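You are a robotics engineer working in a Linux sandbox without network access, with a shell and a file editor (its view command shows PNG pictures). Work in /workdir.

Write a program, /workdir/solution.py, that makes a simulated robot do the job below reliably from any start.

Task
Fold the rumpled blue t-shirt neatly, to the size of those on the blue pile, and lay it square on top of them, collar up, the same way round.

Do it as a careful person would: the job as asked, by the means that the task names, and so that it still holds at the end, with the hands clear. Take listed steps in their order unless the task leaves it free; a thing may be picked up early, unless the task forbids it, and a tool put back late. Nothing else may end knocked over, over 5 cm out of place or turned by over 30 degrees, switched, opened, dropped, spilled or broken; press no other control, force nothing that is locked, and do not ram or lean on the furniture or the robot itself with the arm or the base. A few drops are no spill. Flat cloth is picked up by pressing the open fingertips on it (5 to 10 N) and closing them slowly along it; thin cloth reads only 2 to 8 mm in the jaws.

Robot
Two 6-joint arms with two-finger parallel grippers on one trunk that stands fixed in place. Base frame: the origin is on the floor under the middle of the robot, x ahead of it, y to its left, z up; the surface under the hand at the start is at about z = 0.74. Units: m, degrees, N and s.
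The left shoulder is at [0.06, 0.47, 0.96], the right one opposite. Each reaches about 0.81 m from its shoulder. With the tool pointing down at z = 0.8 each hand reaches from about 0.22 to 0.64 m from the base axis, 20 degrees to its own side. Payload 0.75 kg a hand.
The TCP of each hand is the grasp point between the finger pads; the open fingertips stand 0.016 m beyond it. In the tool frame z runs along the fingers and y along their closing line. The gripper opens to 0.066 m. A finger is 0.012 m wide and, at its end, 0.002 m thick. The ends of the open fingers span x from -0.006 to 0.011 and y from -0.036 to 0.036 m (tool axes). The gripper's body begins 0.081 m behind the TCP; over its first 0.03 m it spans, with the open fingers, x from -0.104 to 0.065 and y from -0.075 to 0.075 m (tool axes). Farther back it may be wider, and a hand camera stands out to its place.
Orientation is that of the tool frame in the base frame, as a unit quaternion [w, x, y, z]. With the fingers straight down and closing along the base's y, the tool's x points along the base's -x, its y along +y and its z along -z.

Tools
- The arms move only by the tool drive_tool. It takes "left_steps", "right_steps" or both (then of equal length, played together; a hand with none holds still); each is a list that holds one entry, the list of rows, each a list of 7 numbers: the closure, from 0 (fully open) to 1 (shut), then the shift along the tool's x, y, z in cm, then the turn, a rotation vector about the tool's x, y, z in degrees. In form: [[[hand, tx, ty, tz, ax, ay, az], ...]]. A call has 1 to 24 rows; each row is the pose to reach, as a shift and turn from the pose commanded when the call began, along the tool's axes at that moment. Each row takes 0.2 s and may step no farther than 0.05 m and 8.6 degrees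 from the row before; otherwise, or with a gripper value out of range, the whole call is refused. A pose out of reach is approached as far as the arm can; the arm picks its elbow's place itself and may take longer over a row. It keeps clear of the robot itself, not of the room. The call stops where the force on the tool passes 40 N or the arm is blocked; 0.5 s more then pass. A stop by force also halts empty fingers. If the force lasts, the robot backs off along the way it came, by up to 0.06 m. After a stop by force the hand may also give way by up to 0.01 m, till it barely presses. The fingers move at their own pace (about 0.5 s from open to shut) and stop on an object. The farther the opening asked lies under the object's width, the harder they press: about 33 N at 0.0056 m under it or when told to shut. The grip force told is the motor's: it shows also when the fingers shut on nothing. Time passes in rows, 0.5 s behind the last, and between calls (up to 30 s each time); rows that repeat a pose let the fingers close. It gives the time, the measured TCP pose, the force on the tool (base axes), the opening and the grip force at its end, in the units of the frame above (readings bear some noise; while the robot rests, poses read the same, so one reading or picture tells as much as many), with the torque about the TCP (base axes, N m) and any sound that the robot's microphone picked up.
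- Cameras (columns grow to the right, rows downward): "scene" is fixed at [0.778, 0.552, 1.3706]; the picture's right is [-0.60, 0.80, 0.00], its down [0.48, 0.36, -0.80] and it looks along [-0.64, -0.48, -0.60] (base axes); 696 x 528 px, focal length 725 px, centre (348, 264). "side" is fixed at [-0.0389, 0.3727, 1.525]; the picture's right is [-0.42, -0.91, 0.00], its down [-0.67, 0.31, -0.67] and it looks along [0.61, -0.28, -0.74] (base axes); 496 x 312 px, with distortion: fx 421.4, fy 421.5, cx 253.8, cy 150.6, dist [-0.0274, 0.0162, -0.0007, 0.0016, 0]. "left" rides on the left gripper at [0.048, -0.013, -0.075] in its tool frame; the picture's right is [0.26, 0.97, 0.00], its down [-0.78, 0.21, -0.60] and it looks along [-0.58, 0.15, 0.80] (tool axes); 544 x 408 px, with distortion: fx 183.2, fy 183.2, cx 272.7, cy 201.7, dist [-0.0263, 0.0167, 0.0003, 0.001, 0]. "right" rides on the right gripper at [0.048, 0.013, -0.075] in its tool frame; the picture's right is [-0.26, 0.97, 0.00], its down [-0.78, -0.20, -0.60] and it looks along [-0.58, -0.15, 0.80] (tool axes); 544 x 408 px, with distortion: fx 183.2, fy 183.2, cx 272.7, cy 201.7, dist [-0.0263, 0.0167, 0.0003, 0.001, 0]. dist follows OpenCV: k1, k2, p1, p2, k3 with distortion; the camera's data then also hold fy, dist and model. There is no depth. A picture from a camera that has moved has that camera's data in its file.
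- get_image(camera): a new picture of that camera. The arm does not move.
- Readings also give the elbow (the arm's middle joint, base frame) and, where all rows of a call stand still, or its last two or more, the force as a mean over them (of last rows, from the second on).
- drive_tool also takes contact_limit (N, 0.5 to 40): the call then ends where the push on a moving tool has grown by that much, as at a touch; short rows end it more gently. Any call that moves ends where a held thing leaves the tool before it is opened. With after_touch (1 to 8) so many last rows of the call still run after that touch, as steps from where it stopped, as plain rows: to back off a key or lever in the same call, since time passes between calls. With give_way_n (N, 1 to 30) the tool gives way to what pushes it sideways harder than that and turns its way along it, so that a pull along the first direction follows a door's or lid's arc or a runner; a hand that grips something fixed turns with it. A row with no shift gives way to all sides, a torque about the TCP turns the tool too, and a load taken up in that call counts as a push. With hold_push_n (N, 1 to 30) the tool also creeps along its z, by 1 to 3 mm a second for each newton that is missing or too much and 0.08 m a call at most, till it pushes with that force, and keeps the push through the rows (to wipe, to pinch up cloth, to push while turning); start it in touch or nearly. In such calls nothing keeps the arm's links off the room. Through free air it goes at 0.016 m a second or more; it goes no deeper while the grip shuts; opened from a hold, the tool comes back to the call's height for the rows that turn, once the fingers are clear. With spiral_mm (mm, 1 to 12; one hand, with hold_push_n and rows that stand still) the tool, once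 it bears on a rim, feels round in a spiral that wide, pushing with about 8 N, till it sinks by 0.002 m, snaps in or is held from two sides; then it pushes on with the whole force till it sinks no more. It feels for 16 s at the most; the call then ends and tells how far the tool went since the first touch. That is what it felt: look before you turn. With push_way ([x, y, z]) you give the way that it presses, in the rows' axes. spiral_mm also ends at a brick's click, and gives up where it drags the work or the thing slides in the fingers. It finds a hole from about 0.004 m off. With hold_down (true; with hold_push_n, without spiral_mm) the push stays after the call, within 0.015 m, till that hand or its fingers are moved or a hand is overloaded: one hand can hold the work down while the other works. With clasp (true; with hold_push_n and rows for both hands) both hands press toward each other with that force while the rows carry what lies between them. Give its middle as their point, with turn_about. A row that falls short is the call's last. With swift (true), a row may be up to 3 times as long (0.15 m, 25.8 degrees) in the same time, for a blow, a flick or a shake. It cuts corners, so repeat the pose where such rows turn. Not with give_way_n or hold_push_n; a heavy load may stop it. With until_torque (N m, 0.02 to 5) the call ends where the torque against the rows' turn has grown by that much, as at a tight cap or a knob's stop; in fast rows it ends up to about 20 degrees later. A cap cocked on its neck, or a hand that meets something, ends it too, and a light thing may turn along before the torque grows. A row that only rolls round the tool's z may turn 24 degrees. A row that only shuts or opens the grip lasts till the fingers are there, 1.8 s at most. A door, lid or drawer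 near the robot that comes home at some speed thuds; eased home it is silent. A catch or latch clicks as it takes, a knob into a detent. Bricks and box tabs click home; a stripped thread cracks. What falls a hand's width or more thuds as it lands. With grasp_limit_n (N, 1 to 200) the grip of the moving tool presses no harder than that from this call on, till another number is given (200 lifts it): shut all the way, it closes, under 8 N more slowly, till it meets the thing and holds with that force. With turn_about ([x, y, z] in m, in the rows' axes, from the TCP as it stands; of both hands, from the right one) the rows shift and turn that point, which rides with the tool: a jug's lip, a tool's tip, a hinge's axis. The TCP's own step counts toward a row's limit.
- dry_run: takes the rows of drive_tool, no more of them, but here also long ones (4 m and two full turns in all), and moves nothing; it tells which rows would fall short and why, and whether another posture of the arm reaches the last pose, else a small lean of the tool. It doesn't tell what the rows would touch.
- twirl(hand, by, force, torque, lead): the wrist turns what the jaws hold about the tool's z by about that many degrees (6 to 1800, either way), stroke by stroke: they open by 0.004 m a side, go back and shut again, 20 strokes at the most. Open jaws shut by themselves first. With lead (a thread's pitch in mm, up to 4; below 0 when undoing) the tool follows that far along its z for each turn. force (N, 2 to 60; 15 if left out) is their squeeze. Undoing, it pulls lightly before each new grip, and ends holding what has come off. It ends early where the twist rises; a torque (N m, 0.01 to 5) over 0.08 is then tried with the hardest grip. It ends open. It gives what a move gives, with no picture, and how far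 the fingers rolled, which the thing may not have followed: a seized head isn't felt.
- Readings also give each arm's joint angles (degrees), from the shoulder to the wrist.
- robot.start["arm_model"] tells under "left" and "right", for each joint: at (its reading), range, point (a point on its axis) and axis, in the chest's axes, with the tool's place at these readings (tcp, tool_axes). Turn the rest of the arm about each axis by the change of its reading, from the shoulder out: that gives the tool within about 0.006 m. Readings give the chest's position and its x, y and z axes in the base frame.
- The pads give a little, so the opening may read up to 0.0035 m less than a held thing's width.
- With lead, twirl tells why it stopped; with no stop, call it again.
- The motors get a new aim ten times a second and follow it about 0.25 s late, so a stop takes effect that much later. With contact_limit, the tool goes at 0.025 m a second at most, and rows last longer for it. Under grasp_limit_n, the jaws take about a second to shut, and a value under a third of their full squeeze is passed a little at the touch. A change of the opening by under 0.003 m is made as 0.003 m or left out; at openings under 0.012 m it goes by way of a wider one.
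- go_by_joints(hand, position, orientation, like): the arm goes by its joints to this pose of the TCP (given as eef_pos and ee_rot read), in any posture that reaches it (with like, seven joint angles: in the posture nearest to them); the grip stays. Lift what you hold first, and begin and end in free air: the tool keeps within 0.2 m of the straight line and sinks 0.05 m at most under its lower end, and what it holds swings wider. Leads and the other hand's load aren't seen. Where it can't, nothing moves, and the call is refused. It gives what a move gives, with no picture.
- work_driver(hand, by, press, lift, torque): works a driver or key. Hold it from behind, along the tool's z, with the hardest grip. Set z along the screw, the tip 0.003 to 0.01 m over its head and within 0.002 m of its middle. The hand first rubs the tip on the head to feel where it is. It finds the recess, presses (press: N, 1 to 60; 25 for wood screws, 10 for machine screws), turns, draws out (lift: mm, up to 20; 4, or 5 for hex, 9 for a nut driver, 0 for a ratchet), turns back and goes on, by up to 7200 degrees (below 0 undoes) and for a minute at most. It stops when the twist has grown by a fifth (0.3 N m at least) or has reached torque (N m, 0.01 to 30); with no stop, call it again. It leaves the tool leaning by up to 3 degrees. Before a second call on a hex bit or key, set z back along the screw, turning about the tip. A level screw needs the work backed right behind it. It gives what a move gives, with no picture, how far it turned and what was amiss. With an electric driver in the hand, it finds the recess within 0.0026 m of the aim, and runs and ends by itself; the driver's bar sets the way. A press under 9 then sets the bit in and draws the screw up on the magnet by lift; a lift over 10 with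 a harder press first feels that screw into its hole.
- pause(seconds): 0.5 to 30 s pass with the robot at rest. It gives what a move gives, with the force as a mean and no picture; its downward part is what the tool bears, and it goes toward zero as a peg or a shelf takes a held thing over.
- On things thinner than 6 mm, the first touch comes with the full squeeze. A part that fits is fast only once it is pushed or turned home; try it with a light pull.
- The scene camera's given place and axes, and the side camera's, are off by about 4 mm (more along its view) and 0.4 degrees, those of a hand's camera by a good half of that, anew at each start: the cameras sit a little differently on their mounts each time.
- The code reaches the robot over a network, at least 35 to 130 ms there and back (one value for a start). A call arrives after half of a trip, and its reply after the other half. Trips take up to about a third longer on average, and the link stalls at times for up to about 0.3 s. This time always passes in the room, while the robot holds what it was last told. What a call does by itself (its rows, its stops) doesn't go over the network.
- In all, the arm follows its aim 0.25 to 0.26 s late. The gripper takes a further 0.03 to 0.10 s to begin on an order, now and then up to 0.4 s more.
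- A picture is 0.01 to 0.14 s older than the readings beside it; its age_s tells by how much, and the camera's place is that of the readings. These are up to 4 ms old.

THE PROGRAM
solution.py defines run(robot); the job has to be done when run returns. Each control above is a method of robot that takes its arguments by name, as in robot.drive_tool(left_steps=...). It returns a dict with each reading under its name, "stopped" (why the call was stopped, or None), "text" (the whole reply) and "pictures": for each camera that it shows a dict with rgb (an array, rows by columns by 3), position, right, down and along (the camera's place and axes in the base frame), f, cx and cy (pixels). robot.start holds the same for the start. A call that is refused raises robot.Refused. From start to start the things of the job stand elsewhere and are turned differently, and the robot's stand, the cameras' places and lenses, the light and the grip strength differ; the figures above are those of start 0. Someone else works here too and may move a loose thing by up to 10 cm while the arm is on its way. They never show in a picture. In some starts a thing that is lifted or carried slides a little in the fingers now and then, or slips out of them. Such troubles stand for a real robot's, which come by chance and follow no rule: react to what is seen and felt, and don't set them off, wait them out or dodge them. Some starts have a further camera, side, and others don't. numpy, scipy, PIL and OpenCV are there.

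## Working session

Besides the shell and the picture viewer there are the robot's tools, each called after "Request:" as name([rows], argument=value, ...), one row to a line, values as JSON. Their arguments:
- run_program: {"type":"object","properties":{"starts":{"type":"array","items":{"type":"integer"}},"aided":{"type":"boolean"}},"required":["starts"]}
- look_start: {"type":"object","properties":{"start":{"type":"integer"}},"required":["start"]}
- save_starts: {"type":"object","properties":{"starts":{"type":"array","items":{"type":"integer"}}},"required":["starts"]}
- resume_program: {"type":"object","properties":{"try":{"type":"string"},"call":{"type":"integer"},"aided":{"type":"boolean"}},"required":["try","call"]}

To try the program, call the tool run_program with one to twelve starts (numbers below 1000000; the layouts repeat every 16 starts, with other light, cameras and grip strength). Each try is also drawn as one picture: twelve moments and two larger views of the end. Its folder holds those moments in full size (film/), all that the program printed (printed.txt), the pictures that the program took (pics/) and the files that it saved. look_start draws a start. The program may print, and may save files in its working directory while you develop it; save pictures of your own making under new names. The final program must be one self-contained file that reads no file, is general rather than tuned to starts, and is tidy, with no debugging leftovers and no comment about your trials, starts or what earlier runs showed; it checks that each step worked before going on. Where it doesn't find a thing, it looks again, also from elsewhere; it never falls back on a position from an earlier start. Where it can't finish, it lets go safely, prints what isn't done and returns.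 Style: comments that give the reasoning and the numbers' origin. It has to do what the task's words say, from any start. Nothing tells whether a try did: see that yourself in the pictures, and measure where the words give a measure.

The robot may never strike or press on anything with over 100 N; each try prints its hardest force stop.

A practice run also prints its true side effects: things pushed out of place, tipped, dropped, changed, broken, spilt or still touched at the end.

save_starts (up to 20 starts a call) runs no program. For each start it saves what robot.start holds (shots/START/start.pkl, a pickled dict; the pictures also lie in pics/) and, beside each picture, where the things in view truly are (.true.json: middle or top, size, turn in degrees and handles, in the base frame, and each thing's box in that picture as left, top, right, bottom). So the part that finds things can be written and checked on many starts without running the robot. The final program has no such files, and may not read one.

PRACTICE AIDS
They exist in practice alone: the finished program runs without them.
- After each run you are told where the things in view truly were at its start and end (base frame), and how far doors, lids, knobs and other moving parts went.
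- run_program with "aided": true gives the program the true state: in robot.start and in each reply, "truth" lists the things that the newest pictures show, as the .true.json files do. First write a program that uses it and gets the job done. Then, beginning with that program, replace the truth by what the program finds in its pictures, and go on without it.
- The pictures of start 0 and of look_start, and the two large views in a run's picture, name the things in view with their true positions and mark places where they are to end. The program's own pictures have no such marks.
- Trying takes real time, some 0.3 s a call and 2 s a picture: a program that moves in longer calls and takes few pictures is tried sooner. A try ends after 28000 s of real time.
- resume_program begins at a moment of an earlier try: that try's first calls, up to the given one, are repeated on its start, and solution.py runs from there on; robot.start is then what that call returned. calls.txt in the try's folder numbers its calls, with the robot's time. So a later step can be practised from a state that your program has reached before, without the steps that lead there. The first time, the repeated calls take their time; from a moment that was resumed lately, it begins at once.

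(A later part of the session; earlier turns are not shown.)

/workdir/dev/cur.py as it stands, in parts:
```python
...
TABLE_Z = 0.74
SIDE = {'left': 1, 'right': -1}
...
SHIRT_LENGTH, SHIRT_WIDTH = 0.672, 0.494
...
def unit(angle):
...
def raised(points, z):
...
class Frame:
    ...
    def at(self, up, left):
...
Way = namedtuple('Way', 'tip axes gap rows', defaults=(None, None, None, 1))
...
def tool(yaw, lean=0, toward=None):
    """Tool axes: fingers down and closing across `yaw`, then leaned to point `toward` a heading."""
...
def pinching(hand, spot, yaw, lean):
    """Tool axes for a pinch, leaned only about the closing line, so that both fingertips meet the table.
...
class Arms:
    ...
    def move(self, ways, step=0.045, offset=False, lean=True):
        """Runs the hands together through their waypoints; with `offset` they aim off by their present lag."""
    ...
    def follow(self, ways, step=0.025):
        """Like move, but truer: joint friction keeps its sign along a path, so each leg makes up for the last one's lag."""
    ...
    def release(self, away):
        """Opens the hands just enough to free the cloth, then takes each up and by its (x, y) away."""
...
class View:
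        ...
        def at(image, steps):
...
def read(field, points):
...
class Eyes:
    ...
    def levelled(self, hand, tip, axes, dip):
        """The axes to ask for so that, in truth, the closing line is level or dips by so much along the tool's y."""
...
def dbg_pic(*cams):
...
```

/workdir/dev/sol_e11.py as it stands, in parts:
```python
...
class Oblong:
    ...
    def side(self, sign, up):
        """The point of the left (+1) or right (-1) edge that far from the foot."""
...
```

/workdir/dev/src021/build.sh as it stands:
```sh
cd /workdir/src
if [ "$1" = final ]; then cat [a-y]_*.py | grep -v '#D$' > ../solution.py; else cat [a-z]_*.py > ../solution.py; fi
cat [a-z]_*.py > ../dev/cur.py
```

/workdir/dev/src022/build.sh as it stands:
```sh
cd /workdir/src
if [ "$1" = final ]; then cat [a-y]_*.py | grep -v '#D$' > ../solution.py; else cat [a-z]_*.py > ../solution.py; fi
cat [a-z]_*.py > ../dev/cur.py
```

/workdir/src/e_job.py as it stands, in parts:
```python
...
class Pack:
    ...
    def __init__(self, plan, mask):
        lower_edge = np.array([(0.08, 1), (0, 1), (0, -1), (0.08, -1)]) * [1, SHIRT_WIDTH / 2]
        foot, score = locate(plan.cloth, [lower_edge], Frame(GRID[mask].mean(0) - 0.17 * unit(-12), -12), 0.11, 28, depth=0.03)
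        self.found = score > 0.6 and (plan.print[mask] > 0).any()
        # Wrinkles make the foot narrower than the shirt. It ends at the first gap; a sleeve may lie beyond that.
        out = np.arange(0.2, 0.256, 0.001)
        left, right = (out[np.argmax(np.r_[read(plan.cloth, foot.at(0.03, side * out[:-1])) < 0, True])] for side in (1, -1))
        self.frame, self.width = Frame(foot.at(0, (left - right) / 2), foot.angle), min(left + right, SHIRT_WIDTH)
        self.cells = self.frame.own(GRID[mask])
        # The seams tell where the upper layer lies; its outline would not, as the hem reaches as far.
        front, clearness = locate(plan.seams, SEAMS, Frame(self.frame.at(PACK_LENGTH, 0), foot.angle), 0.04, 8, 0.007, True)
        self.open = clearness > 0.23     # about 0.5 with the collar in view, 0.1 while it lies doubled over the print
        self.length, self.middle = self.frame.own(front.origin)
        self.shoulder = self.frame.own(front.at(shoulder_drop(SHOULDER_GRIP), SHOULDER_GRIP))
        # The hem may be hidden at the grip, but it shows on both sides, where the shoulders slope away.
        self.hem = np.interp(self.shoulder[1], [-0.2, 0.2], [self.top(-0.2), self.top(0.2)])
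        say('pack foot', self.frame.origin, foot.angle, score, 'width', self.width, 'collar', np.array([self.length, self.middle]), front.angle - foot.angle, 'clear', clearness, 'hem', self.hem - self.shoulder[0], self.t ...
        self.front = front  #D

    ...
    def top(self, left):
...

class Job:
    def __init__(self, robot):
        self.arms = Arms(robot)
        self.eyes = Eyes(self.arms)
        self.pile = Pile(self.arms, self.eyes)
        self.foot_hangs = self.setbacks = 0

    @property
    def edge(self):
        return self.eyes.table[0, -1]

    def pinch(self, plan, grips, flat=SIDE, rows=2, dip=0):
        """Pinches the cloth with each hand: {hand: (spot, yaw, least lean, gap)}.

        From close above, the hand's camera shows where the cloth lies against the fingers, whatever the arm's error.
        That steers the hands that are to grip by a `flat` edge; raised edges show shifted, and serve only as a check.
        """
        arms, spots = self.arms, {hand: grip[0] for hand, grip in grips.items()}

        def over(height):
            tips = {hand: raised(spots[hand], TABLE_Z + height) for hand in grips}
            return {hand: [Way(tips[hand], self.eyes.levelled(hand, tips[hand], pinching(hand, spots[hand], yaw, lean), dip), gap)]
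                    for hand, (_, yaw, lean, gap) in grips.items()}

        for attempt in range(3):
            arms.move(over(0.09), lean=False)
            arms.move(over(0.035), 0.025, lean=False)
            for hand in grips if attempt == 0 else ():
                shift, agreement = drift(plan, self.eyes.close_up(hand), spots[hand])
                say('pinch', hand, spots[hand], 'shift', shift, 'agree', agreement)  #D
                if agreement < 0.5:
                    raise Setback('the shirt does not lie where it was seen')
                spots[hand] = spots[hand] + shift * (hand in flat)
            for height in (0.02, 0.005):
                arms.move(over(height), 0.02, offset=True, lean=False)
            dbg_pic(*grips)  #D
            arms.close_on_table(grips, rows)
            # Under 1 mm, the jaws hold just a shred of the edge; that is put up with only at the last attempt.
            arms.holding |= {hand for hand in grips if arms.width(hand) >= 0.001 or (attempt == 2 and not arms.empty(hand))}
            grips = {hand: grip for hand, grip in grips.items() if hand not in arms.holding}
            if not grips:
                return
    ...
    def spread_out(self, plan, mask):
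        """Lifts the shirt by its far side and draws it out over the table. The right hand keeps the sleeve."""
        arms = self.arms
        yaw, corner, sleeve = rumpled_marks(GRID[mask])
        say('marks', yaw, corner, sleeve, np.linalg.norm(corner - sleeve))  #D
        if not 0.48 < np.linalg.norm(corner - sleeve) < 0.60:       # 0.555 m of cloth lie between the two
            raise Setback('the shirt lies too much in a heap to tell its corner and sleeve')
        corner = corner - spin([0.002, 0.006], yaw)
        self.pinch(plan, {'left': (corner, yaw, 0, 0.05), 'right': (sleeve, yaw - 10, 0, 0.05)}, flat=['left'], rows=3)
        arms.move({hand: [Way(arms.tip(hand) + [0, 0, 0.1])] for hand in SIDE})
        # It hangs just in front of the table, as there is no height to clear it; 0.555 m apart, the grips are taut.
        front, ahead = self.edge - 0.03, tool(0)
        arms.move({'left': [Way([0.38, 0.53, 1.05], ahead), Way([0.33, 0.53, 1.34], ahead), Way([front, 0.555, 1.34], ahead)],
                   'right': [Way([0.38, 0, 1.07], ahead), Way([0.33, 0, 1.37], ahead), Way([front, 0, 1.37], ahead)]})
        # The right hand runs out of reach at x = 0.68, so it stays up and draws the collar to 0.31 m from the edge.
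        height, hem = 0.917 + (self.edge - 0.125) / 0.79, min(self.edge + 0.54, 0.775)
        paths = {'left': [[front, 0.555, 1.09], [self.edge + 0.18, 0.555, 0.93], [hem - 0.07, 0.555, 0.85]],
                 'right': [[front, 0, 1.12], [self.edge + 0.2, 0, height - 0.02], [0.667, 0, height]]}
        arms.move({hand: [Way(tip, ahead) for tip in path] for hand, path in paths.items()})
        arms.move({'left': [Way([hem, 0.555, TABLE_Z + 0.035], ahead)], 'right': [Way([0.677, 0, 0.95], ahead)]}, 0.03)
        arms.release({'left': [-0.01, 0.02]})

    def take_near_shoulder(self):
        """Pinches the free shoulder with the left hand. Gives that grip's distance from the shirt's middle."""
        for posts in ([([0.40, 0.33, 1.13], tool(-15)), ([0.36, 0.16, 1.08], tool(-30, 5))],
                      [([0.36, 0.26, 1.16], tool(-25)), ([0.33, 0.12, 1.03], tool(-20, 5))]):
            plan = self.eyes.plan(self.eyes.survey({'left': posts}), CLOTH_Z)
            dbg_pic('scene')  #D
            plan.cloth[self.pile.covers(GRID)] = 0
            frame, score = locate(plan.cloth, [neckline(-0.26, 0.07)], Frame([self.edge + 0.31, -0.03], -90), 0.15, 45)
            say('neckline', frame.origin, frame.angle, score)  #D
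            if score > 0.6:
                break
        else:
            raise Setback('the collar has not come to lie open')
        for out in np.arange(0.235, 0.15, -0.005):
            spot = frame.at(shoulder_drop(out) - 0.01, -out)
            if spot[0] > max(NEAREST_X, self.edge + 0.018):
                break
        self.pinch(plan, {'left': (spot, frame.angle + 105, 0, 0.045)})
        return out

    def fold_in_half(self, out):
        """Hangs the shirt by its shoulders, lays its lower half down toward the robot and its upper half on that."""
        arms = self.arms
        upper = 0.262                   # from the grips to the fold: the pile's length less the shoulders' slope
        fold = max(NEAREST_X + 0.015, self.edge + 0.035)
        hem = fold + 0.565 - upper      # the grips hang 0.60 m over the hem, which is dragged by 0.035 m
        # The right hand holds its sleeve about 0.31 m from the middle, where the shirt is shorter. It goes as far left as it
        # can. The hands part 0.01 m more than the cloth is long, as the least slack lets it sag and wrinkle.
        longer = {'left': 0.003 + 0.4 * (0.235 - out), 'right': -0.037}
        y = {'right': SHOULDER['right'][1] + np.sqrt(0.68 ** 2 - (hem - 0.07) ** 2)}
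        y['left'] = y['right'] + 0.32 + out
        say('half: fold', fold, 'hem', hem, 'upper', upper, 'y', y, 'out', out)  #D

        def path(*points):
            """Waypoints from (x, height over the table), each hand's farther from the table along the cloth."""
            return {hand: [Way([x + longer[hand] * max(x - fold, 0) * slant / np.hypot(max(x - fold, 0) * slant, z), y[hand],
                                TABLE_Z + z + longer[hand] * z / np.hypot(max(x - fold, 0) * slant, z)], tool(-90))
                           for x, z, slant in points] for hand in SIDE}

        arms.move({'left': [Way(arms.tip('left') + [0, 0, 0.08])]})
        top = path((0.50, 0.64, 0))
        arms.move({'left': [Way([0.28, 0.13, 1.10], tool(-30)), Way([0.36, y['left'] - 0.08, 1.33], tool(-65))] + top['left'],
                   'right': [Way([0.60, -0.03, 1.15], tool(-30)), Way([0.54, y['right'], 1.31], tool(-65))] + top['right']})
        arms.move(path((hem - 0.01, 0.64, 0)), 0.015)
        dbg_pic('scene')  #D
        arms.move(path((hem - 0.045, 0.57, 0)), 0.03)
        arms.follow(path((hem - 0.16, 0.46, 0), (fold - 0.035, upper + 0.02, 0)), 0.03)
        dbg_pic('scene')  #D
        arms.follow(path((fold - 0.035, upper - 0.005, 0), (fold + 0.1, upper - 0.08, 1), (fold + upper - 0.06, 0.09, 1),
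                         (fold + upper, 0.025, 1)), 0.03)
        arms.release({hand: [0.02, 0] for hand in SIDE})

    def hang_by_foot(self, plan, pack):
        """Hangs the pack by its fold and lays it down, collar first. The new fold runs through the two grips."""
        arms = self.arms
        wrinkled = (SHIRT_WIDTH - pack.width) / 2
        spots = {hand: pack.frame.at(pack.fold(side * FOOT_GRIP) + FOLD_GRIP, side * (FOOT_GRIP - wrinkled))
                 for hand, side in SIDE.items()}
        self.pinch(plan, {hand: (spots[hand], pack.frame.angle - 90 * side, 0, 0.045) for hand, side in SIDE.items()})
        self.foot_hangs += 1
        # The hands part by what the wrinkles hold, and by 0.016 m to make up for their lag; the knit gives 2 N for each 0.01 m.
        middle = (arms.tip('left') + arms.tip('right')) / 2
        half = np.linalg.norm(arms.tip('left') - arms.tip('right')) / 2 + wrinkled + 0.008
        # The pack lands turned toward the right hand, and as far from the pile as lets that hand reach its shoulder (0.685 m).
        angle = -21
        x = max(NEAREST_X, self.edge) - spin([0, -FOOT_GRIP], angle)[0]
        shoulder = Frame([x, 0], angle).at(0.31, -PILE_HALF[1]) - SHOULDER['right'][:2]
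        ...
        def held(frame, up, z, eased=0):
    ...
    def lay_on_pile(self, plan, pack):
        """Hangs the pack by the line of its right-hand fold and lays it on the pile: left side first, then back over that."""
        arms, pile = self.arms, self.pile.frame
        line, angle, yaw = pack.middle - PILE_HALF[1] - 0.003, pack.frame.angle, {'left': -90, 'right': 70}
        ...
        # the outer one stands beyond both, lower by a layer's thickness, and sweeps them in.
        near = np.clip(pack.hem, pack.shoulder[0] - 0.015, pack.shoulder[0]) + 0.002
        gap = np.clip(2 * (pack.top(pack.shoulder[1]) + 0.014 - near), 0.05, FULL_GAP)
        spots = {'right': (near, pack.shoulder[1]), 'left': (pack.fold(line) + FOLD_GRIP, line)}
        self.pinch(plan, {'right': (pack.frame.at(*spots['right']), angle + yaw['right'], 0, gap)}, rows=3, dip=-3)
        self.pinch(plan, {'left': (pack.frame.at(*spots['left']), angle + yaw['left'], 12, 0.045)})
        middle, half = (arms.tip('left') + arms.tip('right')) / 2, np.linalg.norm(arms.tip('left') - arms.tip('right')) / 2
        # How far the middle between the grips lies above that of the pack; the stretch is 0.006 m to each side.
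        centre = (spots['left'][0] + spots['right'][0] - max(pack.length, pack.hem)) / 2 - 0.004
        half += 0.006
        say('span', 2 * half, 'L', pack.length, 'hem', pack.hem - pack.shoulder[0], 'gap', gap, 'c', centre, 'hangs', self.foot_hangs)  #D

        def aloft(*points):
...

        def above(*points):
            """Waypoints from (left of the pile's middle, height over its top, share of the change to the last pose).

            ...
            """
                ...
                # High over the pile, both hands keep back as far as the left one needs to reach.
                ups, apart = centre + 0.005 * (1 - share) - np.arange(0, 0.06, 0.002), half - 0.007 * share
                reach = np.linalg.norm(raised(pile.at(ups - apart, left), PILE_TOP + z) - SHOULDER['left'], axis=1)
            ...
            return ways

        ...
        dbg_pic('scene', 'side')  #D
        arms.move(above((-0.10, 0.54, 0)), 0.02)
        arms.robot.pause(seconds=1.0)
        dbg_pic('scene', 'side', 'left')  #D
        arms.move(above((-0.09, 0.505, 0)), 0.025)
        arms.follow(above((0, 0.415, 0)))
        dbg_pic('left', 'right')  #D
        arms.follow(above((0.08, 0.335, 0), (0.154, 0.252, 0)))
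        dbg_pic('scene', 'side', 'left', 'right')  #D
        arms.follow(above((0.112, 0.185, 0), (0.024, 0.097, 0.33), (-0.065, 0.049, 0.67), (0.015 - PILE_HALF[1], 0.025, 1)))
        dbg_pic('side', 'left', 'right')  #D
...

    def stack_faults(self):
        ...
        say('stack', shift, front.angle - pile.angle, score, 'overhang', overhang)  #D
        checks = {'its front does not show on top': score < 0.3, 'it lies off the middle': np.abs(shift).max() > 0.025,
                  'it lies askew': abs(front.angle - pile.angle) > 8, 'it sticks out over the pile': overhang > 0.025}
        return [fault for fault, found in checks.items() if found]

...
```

View /workdir/dev/v.png

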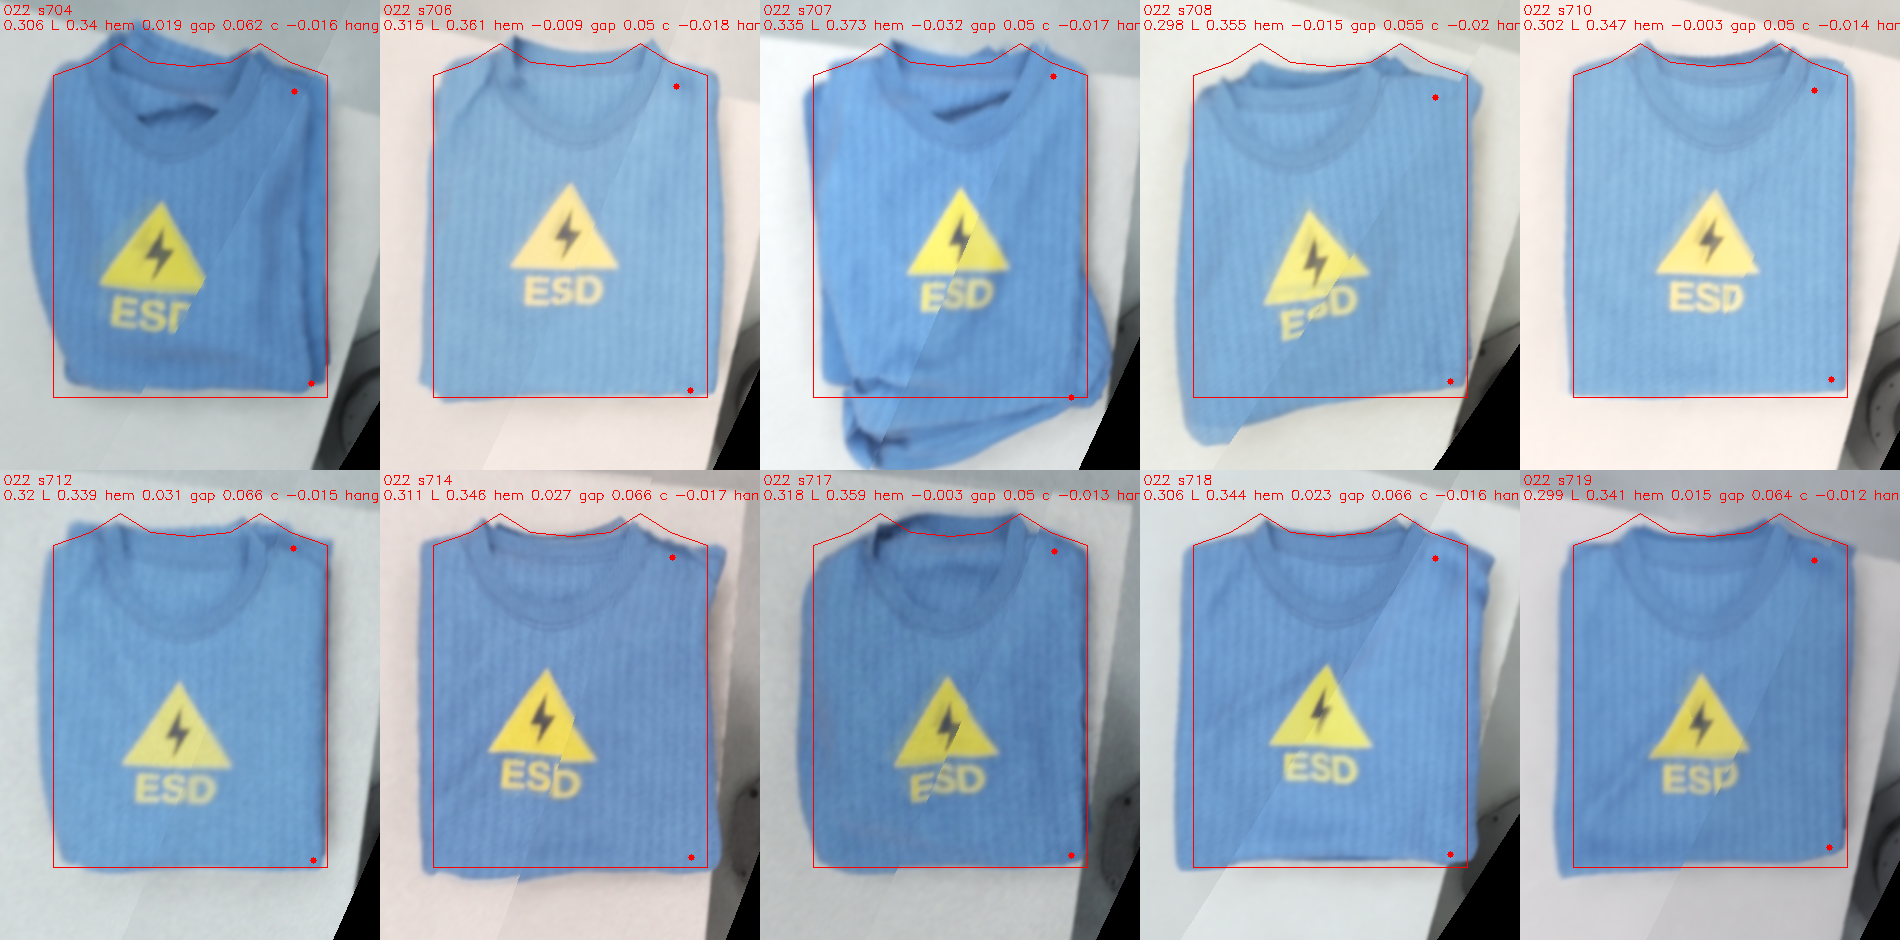

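```bash
cd /workdir; python - <<'E'
import re
p='src/e_job.py'; s=open(p).read()
def rep(a,b,c=1):
    global s
    assert s.count(a)>=1,a
    s=s.replace(a,b)
# pinch with named grips
rep('''class Job:
    def __init__''','''# Where and how a hand pinches. `steer` tells how far a close look corrects the spot: 'fully', only 'across' the edge,
# or 'not'. A raised edge shows shifted in a view from above, so it must not steer.
Grip = namedtuple('Grip', 'spot yaw gap lean steer', defaults=(0.045, 0, 'fully'))


class Job:
    def __init__''')
rep('''    def pinch(self, plan, grips, flat=SIDE, rows=2, dip=0):
        """Pinches the cloth with each hand: {hand: (spot, yaw, least lean, gap)}.

        From close above, the hand's camera shows where the cloth lies against the fingers, whatever the arm's error.
        That steers the hands that are to grip by a `flat` edge; raised edges show shifted, and serve only as a check.
        """
        arms, spots = self.arms, {hand: grip[0] for hand, grip in grips.items()}

        def over(height):
            tips = {hand: raised(spots[hand], TABLE_Z + height) for hand in grips}
            return {hand: [Way(tips[hand], self.eyes.levelled(hand, tips[hand], pinching(hand, spots[hand], yaw, lean), dip), gap)]
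                    for hand, (_, yaw, lean, gap) in grips.items()}
''','''    def pinch(self, plan, grips, rows=2, dip=0):
        """Pinches the cloth with each hand at its grip, and checks by the opening that it is held.

        From close above, the hand's camera shows where the cloth lies against the fingers, whatever the arm's error.
        """
        arms, spots = self.arms, {hand: grip.spot for hand, grip in grips.items()}

        def over(height):
            ways = {}
            for hand, grip in grips.items():
                tip, axes = raised(spots[hand], TABLE_Z + height), pinching(hand, spots[hand], grip.yaw, grip.lean)
                ways[hand] = [Way(tip, self.eyes.levelled(hand, tip, axes, dip), grip.gap)]
            return ways
''')
rep('''            for hand in grips if attempt == 0 else ():
                shift, agreement''','''            for hand, grip in grips.items() if attempt == 0 else ():
                shift, agreement''')
rep('''                spots[hand] = spots[hand] + shift * (hand in flat)
''','''                closing = unit(grip.yaw + 90)
                across = closing * np.clip(shift @ closing, -0.01, 0.01)
                spots[hand] = spots[hand] + {'fully': shift, 'across': across, 'not': 0}[grip.steer]
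''')
rep('''        self.pinch(plan, {'left': (corner, yaw, 0, 0.05), 'right': (sleeve, yaw - 10, 0, 0.05)}, flat=['left'], rows=3)
''','''        self.pinch(plan, {'left': Grip(corner, yaw, 0.05), 'right': Grip(sleeve, yaw - 10, 0.05, steer='not')}, rows=3)
''')
a=s.index("        # It hangs just in front of the table"); b=s.index("    def take_near_shoulder")
s=s[:a]+'''        # It hangs just in front of the table, as there is no height to clear it. The grips are kept 0.555 to 0.58 m apart,
        # which is taut but does not pull them off. Farther left, the gripper could meet what stands beside the table.
        front, y = self.edge - 0.03, {'left': 0.549, 'right': -0.005}

        def path(**points):
            return {hand: [Way([x, y[hand], z], tool(0)) for x, z in points[hand]] for hand in SIDE}

        arms.move({'left': [Way([x, 0.525, z], tool(0)) for x, z in ((0.38, 1.05), (0.33, 1.34))] + [Way([front, y['left'], 1.34], tool(0))],
                   'right': [Way([x, y['right'], z], tool(0)) for x, z in ((0.38, 1.07), (0.33, 1.37), (front, 1.37))]})
        # The right hand runs out of reach at x = 0.68, so it stays up and draws the collar to 0.31 m from the edge.
        # Each 0.01 m of height takes up as much cloth as 0.008 m of way does.
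        height, hem = 0.917 + (self.edge - 0.125) / 0.79, min(self.edge + 0.54, 0.775)
        arms.move(path(left=[(front, 1.09), (self.edge + 0.18, height - 0.135), (hem - 0.07 - 0.79 * (height - 1.02), height - 0.17)],
                       right=[(front, 1.12), (self.edge + 0.2, height - 0.02), (0.667, height)]))
        arms.move(path(left=[(hem, TABLE_Z + 0.035)], right=[(0.677, 0.95)]), 0.03)
        arms.release({'left': [-0.01, 0]})

'''+s[b:]
rep("self.pinch(plan, {'left': (spot, frame.angle + 105, 0, 0.045)})","self.pinch(plan, {'left': Grip(spot, frame.angle + 105)})")
rep("upper = 0.262                   #","upper = 0.26                    #")
rep("hem = fold + 0.565 - upper      # the grips hang 0.60 m over the hem, which is dragged by 0.035 m",
    "hem = fold + 0.58 - upper       # the grips hang 0.60 m over the hem, and the fold's bend takes 0.02 m")
rep("(hem - 0.07) ** 2)}","(hem - 0.087) ** 2)}")
rep('''        arms.move(path((hem - 0.01, 0.64, 0)), 0.015)
        dbg_pic('scene')  #D
        arms.move(path((hem - 0.045, 0.57, 0)), 0.03)
        arms.follow(path((hem - 0.16, 0.46, 0), (fold - 0.035, upper + 0.02, 0)), 0.03)
        dbg_pic('scene')  #D
''','''        arms.move(path((hem, 0.64, 0)), 0.015)
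        # The hands lead the landing cloth by some 0.04 m; set down from straight above, it would wrinkle.
        arms.follow(path((hem - 0.055, 0.592, 0), (hem - 0.175, 0.47, 0), (fold - 0.04, upper + 0.025, 0)), 0.03)
        dbg_pic('scene', 'left')  #D
''')
rep("self.pinch(plan, {hand: (spots[hand], pack.frame.angle - 90 * side, 0, 0.045) for hand, side in SIDE.items()})",
    "self.pinch(plan, {hand: Grip(spots[hand], pack.frame.angle - 90 * side) for hand, side in SIDE.items()})")
rep('''        self.hem = np.interp(self.shoulder[1], [-0.2, 0.2], [self.top(-0.2), self.top(0.2)])
''','''        # Where it is hidden there too, what the upper layer leaves of the shirt's length tells.
        self.hem = np.interp(self.shoulder[1], [-0.2, 0.2], [self.top(-0.2), self.top(0.2)])
        if self.hem < self.shoulder[0] - 0.02:
            self.hem = min(self.hem, SHIRT_LENGTH + 0.004 - self.length)
''')
rep("near = np.clip(pack.hem, pack.shoulder[0] - 0.015, pack.shoulder[0]) + 0.002","near = np.clip(pack.hem, pack.shoulder[0] - 0.035, pack.shoulder[0]) + 0.002")
rep("self.pinch(plan, {'right': (pack.frame.at(*spots['right']), angle + yaw['right'], 0, gap)}, rows=3, dip=-3)",
    "self.pinch(plan, {'right': Grip(pack.frame.at(*spots['right']), angle + yaw['right'], gap, steer='across')}, rows=3, dip=-3)")
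rep("self.pinch(plan, {'left': (pack.frame.at(*spots['left']), angle + yaw['left'], 12, 0.045)})",
    "self.pinch(plan, {'left': Grip(pack.frame.at(*spots['left']), angle + yaw['left'], lean=12)})")
rep('''        # How far the middle between the grips lies above that of the pack; the stretch is 0.006 m to each side.
        centre = (spots['left'][0] + spots['right'][0] - max(pack.length, pack.hem)) / 2 - 0.004
        half += 0.006
''','''        # How far the middle between the grips lies above that of the pack.
        centre = (spots['left'][0] + spots['right'][0] - max(pack.length, pack.hem)) / 2 - 0.002
        half += 0.01        # stretched less, the pack hangs cupped and lies down as a dome
''')
rep("half - 0.007 * share","half - 0.01 * share ** 2")
rep("arms.move(above((-0.10, 0.54, 0)), 0.02)","arms.move(above((-0.108, 0.54, 0)), 0.02)")
rep("arms.move(above((-0.09, 0.505, 0)), 0.025)","arms.move(above((-0.098, 0.505, 0)), 0.025)")
rep("arms.follow(above((0, 0.415, 0)))","arms.follow(above((-0.01, 0.415, 0)))")
rep("arms.follow(above((0.08, 0.335, 0), (0.154, 0.252, 0)))","arms.follow(above((0.07, 0.335, 0), (0.146, 0.25, 0)))")
rep("above((0.112, 0.185, 0), (0.024, 0.097, 0.33), (-0.065, 0.049, 0.67)","above((0.106, 0.183, 0), (0.02, 0.097, 0.33), (-0.067, 0.049, 0.67)")
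rep("np.abs(shift).max() > 0.025","np.abs(shift).max() > 0.035")
rep("overhang > 0.025","overhang > 0.04")
open(p,'w').write(s)
E
bash src/build.sh && timeout 500 python dev/mock2.py 0 14 109 2>&1 | tail -30
```

```text
The shirt lies folded on the pile.
0 t 258.4
The shirt lies folded on the pile.
14 t 232.4
The shirt lies folded on the pile.
109 t 259.8
```

```bash
cd /workdir; sed -n 1,60p dev/mock2.py | cut -c1-200; find . -name dbg.txt -mmin -5 | head; grep -h -A1 '!!' $(find . -name dbg.txt -mmin -5) | grep '!!' | head -20
```

```text
import sys,pickle,json,os,numpy as np
src=open('/workdir/dev/mock.py').read(); exec(src[:src.index("EV={}")])
os.makedirs('/tmp/mock',exist_ok=True); os.chdir('/tmp/mock')
for n in sys.argv[1:] or ['0']:
    if os.path.exists('dbg.txt'): os.remove('dbg.txt')
    g={}; argv=sys.argv; exec(compile(open('/workdir/dev/nv.py').read().replace("exec(open('/workdir/dev/cur.py').read())",""),'nv','exec').co_consts and open('/workdir/dev/cur.py').read(),g)
    keep=g['say']; exec(open('/workdir/dev/nv.py').read().replace("exec(open('/workdir/dev/cur.py').read())",""),g); g['say']=keep
    d=g['glob'].glob(f'/workdir/runs/01[23]_start{n}')[0]; L=[x for k,x in g['events'](d) if k=='look']; e=g['E'](); V0=e.group(L[0]); V1=e.group(L[1])
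    GRID,Frame,cv2=g['GRID'],g['Frame'],g['cv2']; S={'stage':0}
    def fill(img,pts): cv2.fillPoly(img,[np.round((pts-g['GRID_ORIGIN'])/0.002)[:,::-1].astype(np.int32)],1)
    class P: pass
    real_plan=g['Eyes'].plan
    def plan(self,views,z):
        job=g['Logged'].job
        if S['stage']==0: return real_plan(self,[v for v in V0 if v.hand in {w.hand for w in views}],z)
        if S['stage']==1: return real_plan(self,V1,z)
        p=P(); p.cloth=-np.ones(GRID.shape[:2],np.float32); p.print=p.cloth.copy(); f=job.pile.frame; p.seams=0*p.cloth
        fill(p.cloth,f.at(*job.pile.outline.T)); fill(p.print,f.at(*(g['PRINT']+[0.177,0]).T))
        if not job.pile.laden:
            k=S['pack']; top=g['neckline'](-0.3,0.3); top[:,0]=np.minimum(top[:,0],0 if S['stage']>2 else -0.07)
            fill(p.cloth,k.at(*np.r_[top,[(-0.24,0.3),(-0.24,0.247),(-0.342,0.247),(-0.342,-0.247),(-0.24,-0.247),(-0.24,-0.3)]].T)); fill(p.print,k.at(*(g['PRINT']-[0.005,0]).T)); S['stage']>2 and fi
            if S['stage']>2:
                for l in g['SEAMS']: cv2.polylines(p.seams,[np.round((k.at(*l.T)-g['GRID_ORIGIN'])/0.002)[:,::-1].astype(np.int32)],False,1,3)
        return p
    g['Eyes'].plan=plan; g['drift']=lambda *a:(np.zeros(2),1.0); g['calibrate']=lambda v,t,d:t.update(e.table)
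    def view(self,hand,white=None):
        v=P(); v.hand=hand; v.wrist=np.eye(3); v.error=np.zeros(3); self.white[hand]=1; return v
    g['Eyes'].view=view
    def wrap(name,stage,dx=None):
        f=getattr(g['Job'],name)
        def w(self,*a):
            r=f(self,*a); S['stage']=stage
            if dx is not None:
                m=(self.arms.tip('left')+self.arms.tip('right'))/2; d_=self.arms.tip('left')-self.arms.tip('right'); a_=g['heading'](d_)-90; S['pack']=Frame(m[:2]+dx*g['unit'](a_)+[0,0.025 if stage==2
            return r
        setattr(g['Job'],name,w)
    wrap('spread_out',1); wrap('fold_in_half',2,0.08); wrap('hang_by_foot',3,0.332)
    m=M(int(n)%16); g['run'](m)
    print(n,'t',round(m.t,1)); print(''.join(l[:170].rstrip()+'\n' for l in open('dbg.txt') if ('!!' in l or 'SETB' in l or (os.environ.get('V') and l[0] not in ' ['))),end='')
```

```bash
cd /workdir; cp -r src dev/src023
```

```text
(no output)
```

Request:
run_program(starts=[800,801,803,804,805,807,809,810,811,812,813,814])

```text
start 800: the program ran to its end; ended at 322 s after 215 calls; force stops 0; side effects: none; picture: runs/023_start800/film.png
truly, at the start (base frame, m): blue t-shirt middle [0.421, 0.17, 0.758], its own corners (two of the hem, then the upper outer ends) [[0.475, 0.498, 0.742], [0.5, 0.479, 0.742], [0.412, -0.069, 0.741], [0.47, -0.061, 0.761]], the middle of its top edge [0.34, 0.13, 0.741], 31% lying open; folded blue t-shirt middle [0.462, -0.291, 0.769], turned -89.0 degrees; folded blue t-shirt middle [0.48, -0.298, 0.749], turned -91.0 degrees
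truly, at the end (base frame, m): blue t-shirt middle [0.43, -0.28, 0.791], its own corners (two of the hem, then the upper outer ends) [[0.577, -0.252, 0.781], [0.603, -0.387, 0.793], [0.464, -0.282, 0.79], [0.476, -0.342, 0.78]], the middle of its top edge [0.605, -0.272, 0.784], 28% lying open; folded blue t-shirt middle [0.45, -0.287, 0.769], turned -90.0 degrees; folded blue t-shirt middle [0.467, -0.289, 0.749], turned -91.0 degrees
The shirt lies folded on the pile.

start 801: the program ran to its end; ended at 312 s after 207 calls; force stops 0; side effects: none; picture: runs/023_start801/film.png
truly, at the start (base frame, m): blue t-shirt middle [0.511, 0.127, 0.758], its own corners (two of the hem, then the upper outer ends) [[0.61, 0.444, 0.742], [0.633, 0.422, 0.742], [0.469, -0.108, 0.741], [0.527, -0.109, 0.761]], the middle of its top edge [0.426, 0.099, 0.741], 31% lying open; folded blue t-shirt middle [0.512, -0.341, 0.769], turned -89.0 degrees; folded blue t-shirt middle [0.53, -0.348, 0.749], turned -91.0 degrees
truly, at the end (base frame, m): blue t-shirt middle [0.495, -0.332, 0.797], its own corners (two of the hem, then the upper outer ends) [[0.597, -0.343, 0.781], [0.548, -0.377, 0.797], [0.559, -0.341, 0.794], [0.515, -0.357, 0.78]], the middle of its top edge [0.69, -0.353, 0.78], 30% lying open; folded blue t-shirt middle [0.502, -0.34, 0.769], turned -91.0 degrees; folded blue t-shirt middle [0.519, -0.343, 0.749], turned -95.0 degrees
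The shirt lies folded on the pile.

start 803: the program ran to its end; ended at 300 s after 199 calls; force stops 0; side effects: none; picture: runs/023_start803/film.png
truly, at the start (base frame, m): blue t-shirt middle [0.518, 0.148, 0.758], its own corners (two of the hem, then the upper outer ends) [[0.508, 0.48, 0.742], [0.536, 0.467, 0.742], [0.555, -0.088, 0.741], [0.61, -0.07, 0.761]], the middle of its top edge [0.446, 0.094, 0.741], 31% lying open; folded blue t-shirt middle [0.462, -0.291, 0.769], turned -89.0 degrees; folded blue t-shirt middle [0.48, -0.298, 0.749], turned -91.0 degrees
truly, at the end (base frame, m): blue t-shirt middle [0.457, -0.31, 0.79], its own corners (two of the hem, then the upper outer ends) [[0.595, -0.236, 0.781], [0.599, -0.357, 0.781], [0.516, -0.311, 0.798], [0.497, -0.345, 0.78]], the middle of its top edge [0.644, -0.317, 0.781], 30% lying open; folded blue t-shirt middle [0.461, -0.297, 0.769], turned -91.0 degrees; folded blue t-shirt middle [0.483, -0.304, 0.749], turned -94.0 degrees
The shirt lies folded on the pile.

start 804: the program ran to its end; ended at 353 s after 231 calls; force stops 0; side effects: none; picture: runs/023_start804/film.png
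truly, at the start (base frame, m): blue t-shirt middle [0.484, 0.123, 0.758], its own corners (two of the hem, then the upper outer ends) [[0.448, 0.454, 0.742], [0.477, 0.442, 0.742], [0.54, -0.109, 0.741], [0.593, -0.087, 0.761]], the middle of its top edge [0.417, 0.063, 0.741], 31% lying open; folded blue t-shirt middle [0.462, -0.341, 0.769], turned -89.0 degrees; folded blue t-shirt middle [0.48, -0.348, 0.749], turned -91.0 degrees
truly, at the end (base frame, m): blue t-shirt middle [0.46, -0.336, 0.797], its own corners (two of the hem, then the upper outer ends) [[0.565, -0.355, 0.781], [0.556, -0.37, 0.79], [0.537, -0.31, 0.803], [0.476, -0.371, 0.78]], the middle of its top edge [0.65, -0.345, 0.784], 29% lying open; folded blue t-shirt middle [0.463, -0.347, 0.769], turned -88.0 degrees; folded blue t-shirt middle [0.482, -0.343, 0.749], turned -89.0 degrees
The shirt lies folded on the pile.

start 805: the program ran to its end; ended at 288 s after 199 calls; force stops 0; side effects: none; picture: runs/023_start805/film.png
truly, at the start (base frame, m): blue t-shirt middle [0.469, 0.175, 0.758], its own corners (two of the hem, then the upper outer ends) [[0.458, 0.507, 0.742], [0.487, 0.494, 0.742], [0.507, -0.061, 0.741], [0.562, -0.042, 0.761]], the middle of its top edge [0.397, 0.121, 0.741], 31% lying open; folded blue t-shirt middle [0.462, -0.341, 0.769], turned -89.0 degrees; folded blue t-shirt middle [0.48, -0.348, 0.749], turned -91.0 degrees
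truly, at the end (base frame, m): blue t-shirt middle [0.463, -0.355, 0.793], its own corners (two of the hem, then the upper outer ends) [[0.57, -0.349, 0.781], [0.591, -0.375, 0.781], [0.506, -0.328, 0.803], [0.539, -0.393, 0.78]], the middle of its top edge [0.652, -0.347, 0.781], 28% lying open; folded blue t-shirt middle [0.479, -0.356, 0.769], turned -86.0 degrees; folded blue t-shirt middle [0.5, -0.35, 0.749], turned -87.0 degrees
The shirt lies folded on the pile.

start 807: the program ran to its end; ended at 309 s after 202 calls; force stops 0; side effects: none; picture: runs/023_start807/film.png
truly, at the start (base frame, m): blue t-shirt middle [0.508, 0.148, 0.758], its own corners (two of the hem, then the upper outer ends) [[0.533, 0.48, 0.742], [0.559, 0.463, 0.742], [0.52, -0.09, 0.741], [0.577, -0.078, 0.761]], the middle of its top edge [0.431, 0.101, 0.741], 31% lying open; folded blue t-shirt middle [0.462, -0.291, 0.769], turned -89.0 degrees; folded blue t-shirt middle [0.48, -0.298, 0.749], turned -91.0 degrees
truly, at the end (base frame, m): blue t-shirt middle [0.428, -0.301, 0.791], its own corners (two of the hem, then the upper outer ends) [[0.52, -0.305, 0.781], [0.555, -0.312, 0.782], [0.517, -0.263, 0.791], [0.484, -0.352, 0.78]], the middle of its top edge [0.618, -0.282, 0.781], 30% lying open; folded blue t-shirt middle [0.473, -0.304, 0.769], turned -87.0 degrees; folded blue t-shirt middle [0.508, -0.302, 0.749], turned -89.0 degrees
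The shirt lies folded on the pile.

start 809: the program ran to its end; ended at 338 s after 223 calls; force stops 0; side effects: none; picture: runs/023_start809/film.png
truly, at the start (base frame, m): blue t-shirt middle [0.49, 0.09, 0.758], its own corners (two of the hem, then the upper outer ends) [[0.564, 0.414, 0.742], [0.588, 0.394, 0.742], [0.467, -0.148, 0.741], [0.524, -0.144, 0.761]], the middle of its top edge [0.407, 0.055, 0.741], 31% lying open; folded blue t-shirt middle [0.462, -0.341, 0.769], turned -89.0 degrees; folded blue t-shirt middle [0.48, -0.348, 0.749], turned -91.0 degrees
truly, at the end (base frame, m): blue t-shirt middle [0.386, -0.308, 0.788], its own corners (two of the hem, then the upper outer ends) [[0.358, -0.346, 0.781], [0.408, -0.27, 0.789], [0.502, -0.272, 0.784], [0.459, -0.374, 0.78]], the middle of its top edge [0.622, -0.33, 0.781], 31% lying open; folded blue t-shirt middle [0.48, -0.327, 0.769], turned -91.0 degrees; folded blue t-shirt middle [0.495, -0.328, 0.749], turned -91.0 degrees
Not done with the shirt: it sticks out over the pile

start 810: the program ran to its end; ended at 374 s after 242 calls; force stops 0; side effects: none; picture: runs/023_start810/film.png
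truly, at the start (base frame, m): blue t-shirt middle [0.526, 0.106, 0.758], its own corners (two of the hem, then the upper outer ends) [[0.571, 0.436, 0.742], [0.597, 0.417, 0.742], [0.524, -0.133, 0.741], [0.581, -0.124, 0.761]], the middle of its top edge [0.446, 0.064, 0.741], 31% lying open; folded blue t-shirt middle [0.512, -0.341, 0.769], turned -89.0 degrees; folded blue t-shirt middle [0.53, -0.348, 0.749], turned -91.0 degrees
truly, at the end (base frame, m): blue t-shirt middle [0.51, -0.339, 0.796], its own corners (two of the hem, then the upper outer ends) [[0.623, -0.374, 0.781], [0.641, -0.387, 0.781], [0.537, -0.335, 0.793], [0.54, -0.39, 0.78]], the middle of its top edge [0.699, -0.315, 0.785], 28% lying open; folded blue t-shirt middle [0.524, -0.345, 0.769], turned -85.0 degrees; folded blue t-shirt middle [0.529, -0.342, 0.749], turned -86.0 degrees
The shirt lies folded on the pile.

start 811: the program ran to its end; ended at 294 s after 199 calls; force stops 0; side effects: none; picture: runs/023_start811/film.png
truly, at the start (base frame, m): blue t-shirt middle [0.498, 0.093, 0.758], its own corners (two of the hem, then the upper outer ends) [[0.537, 0.423, 0.742], [0.563, 0.406, 0.742], [0.5, -0.146, 0.741], [0.557, -0.136, 0.761]], the middle of its top edge [0.419, 0.05, 0.741], 31% lying open; folded blue t-shirt middle [0.462, -0.341, 0.769], turned -89.0 degrees; folded blue t-shirt middle [0.48, -0.348, 0.749], turned -91.0 degrees
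truly, at the end (base frame, m): blue t-shirt middle [0.426, -0.337, 0.794], its own corners (two of the hem, then the upper outer ends) [[0.532, -0.336, 0.781], [0.558, -0.365, 0.781], [0.498, -0.299, 0.8], [0.48, -0.383, 0.78]], the middle of its top edge [0.616, -0.338, 0.781], 28% lying open; folded blue t-shirt middle [0.452, -0.345, 0.769], turned -91.0 degrees; folded blue t-shirt middle [0.475, -0.345, 0.749], turned -92.0 degrees
The shirt lies folded on the pile.

start 812: the program ran to its end; ended at 322 s after 223 calls; force stops 0; side effects: none; picture: runs/023_start812/film.png
truly, at the start (base frame, m): blue t-shirt middle [0.527, 0.095, 0.758], its own corners (two of the hem, then the upper outer ends) [[0.636, 0.409, 0.742], [0.658, 0.386, 0.742], [0.478, -0.139, 0.741], [0.536, -0.141, 0.761]], the middle of its top edge [0.441, 0.07, 0.741], 31% lying open; folded blue t-shirt middle [0.512, -0.341, 0.769], turned -89.0 degrees; folded blue t-shirt middle [0.53, -0.348, 0.749], turned -91.0 degrees
truly, at the end (base frame, m): blue t-shirt middle [0.521, -0.356, 0.79], its own corners (two of the hem, then the upper outer ends) [[0.665, -0.343, 0.781], [0.703, -0.443, 0.786], [0.573, -0.317, 0.799], [0.563, -0.394, 0.78]], the middle of its top edge [0.687, -0.357, 0.783], 28% lying open; folded blue t-shirt middle [0.531, -0.361, 0.769], turned -93.0 degrees; folded blue t-shirt middle [0.544, -0.37, 0.749], turned -99.0 degrees
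The shirt lies folded on the pile.

start 813: the program ran to its end; ended at 330 s after 218 calls; force stops 0; side effects: none; picture: runs/023_start813/film.png
truly, at the start (base frame, m): blue t-shirt middle [0.513, 0.12, 0.758], its own corners (two of the hem, then the upper outer ends) [[0.514, 0.453, 0.742], [0.542, 0.438, 0.742], [0.542, -0.117, 0.741], [0.598, -0.101, 0.761]], the middle of its top edge [0.44, 0.068, 0.741], 31% lying open
truly, at the end (base frame, m): blue t-shirt middle [0.491, -0.363, 0.794], its own corners (two of the hem, then the upper outer ends) [[0.604, -0.334, 0.781], [0.598, -0.369, 0.786], [0.578, -0.393, 0.801], [0.555, -0.4, 0.78]], the middle of its top edge [0.688, -0.352, 0.781], 29% lying open; folded blue t-shirt middle [0.52, -0.362, 0.769], turned -84.0 degrees; folded blue t-shirt middle [0.53, -0.355, 0.749], turned -85.0 degrees
The shirt lies folded on the pile.

start 814: the program ran to its end; ended at 355 s after 231 calls; force stops 0; side effects: none; picture: runs/023_start814/film.png
truly, at the start (base frame, m): blue t-shirt middle [0.515, 0.119, 0.758], its own corners (two of the hem, then the upper outer ends) [[0.574, 0.446, 0.742], [0.599, 0.427, 0.742], [0.502, -0.119, 0.741], [0.56, -0.113, 0.761]], the middle of its top edge [0.434, 0.081, 0.741], 31% lying open
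truly, at the end (base frame, m): blue t-shirt middle [0.418, -0.33, 0.785], its own corners (two of the hem, then the upper outer ends) [[0.315, -0.304, 0.635], [0.37, -0.317, 0.781], [0.526, -0.339, 0.795], [0.518, -0.413, 0.78]], the middle of its top edge [0.667, -0.353, 0.781], 32% lying open; folded blue t-shirt middle [0.513, -0.349, 0.769], turned -91.0 degrees; folded blue t-shirt middle [0.525, -0.355, 0.749], turned -93.0 degrees
Not done with the shirt: it sticks out over the pile
```

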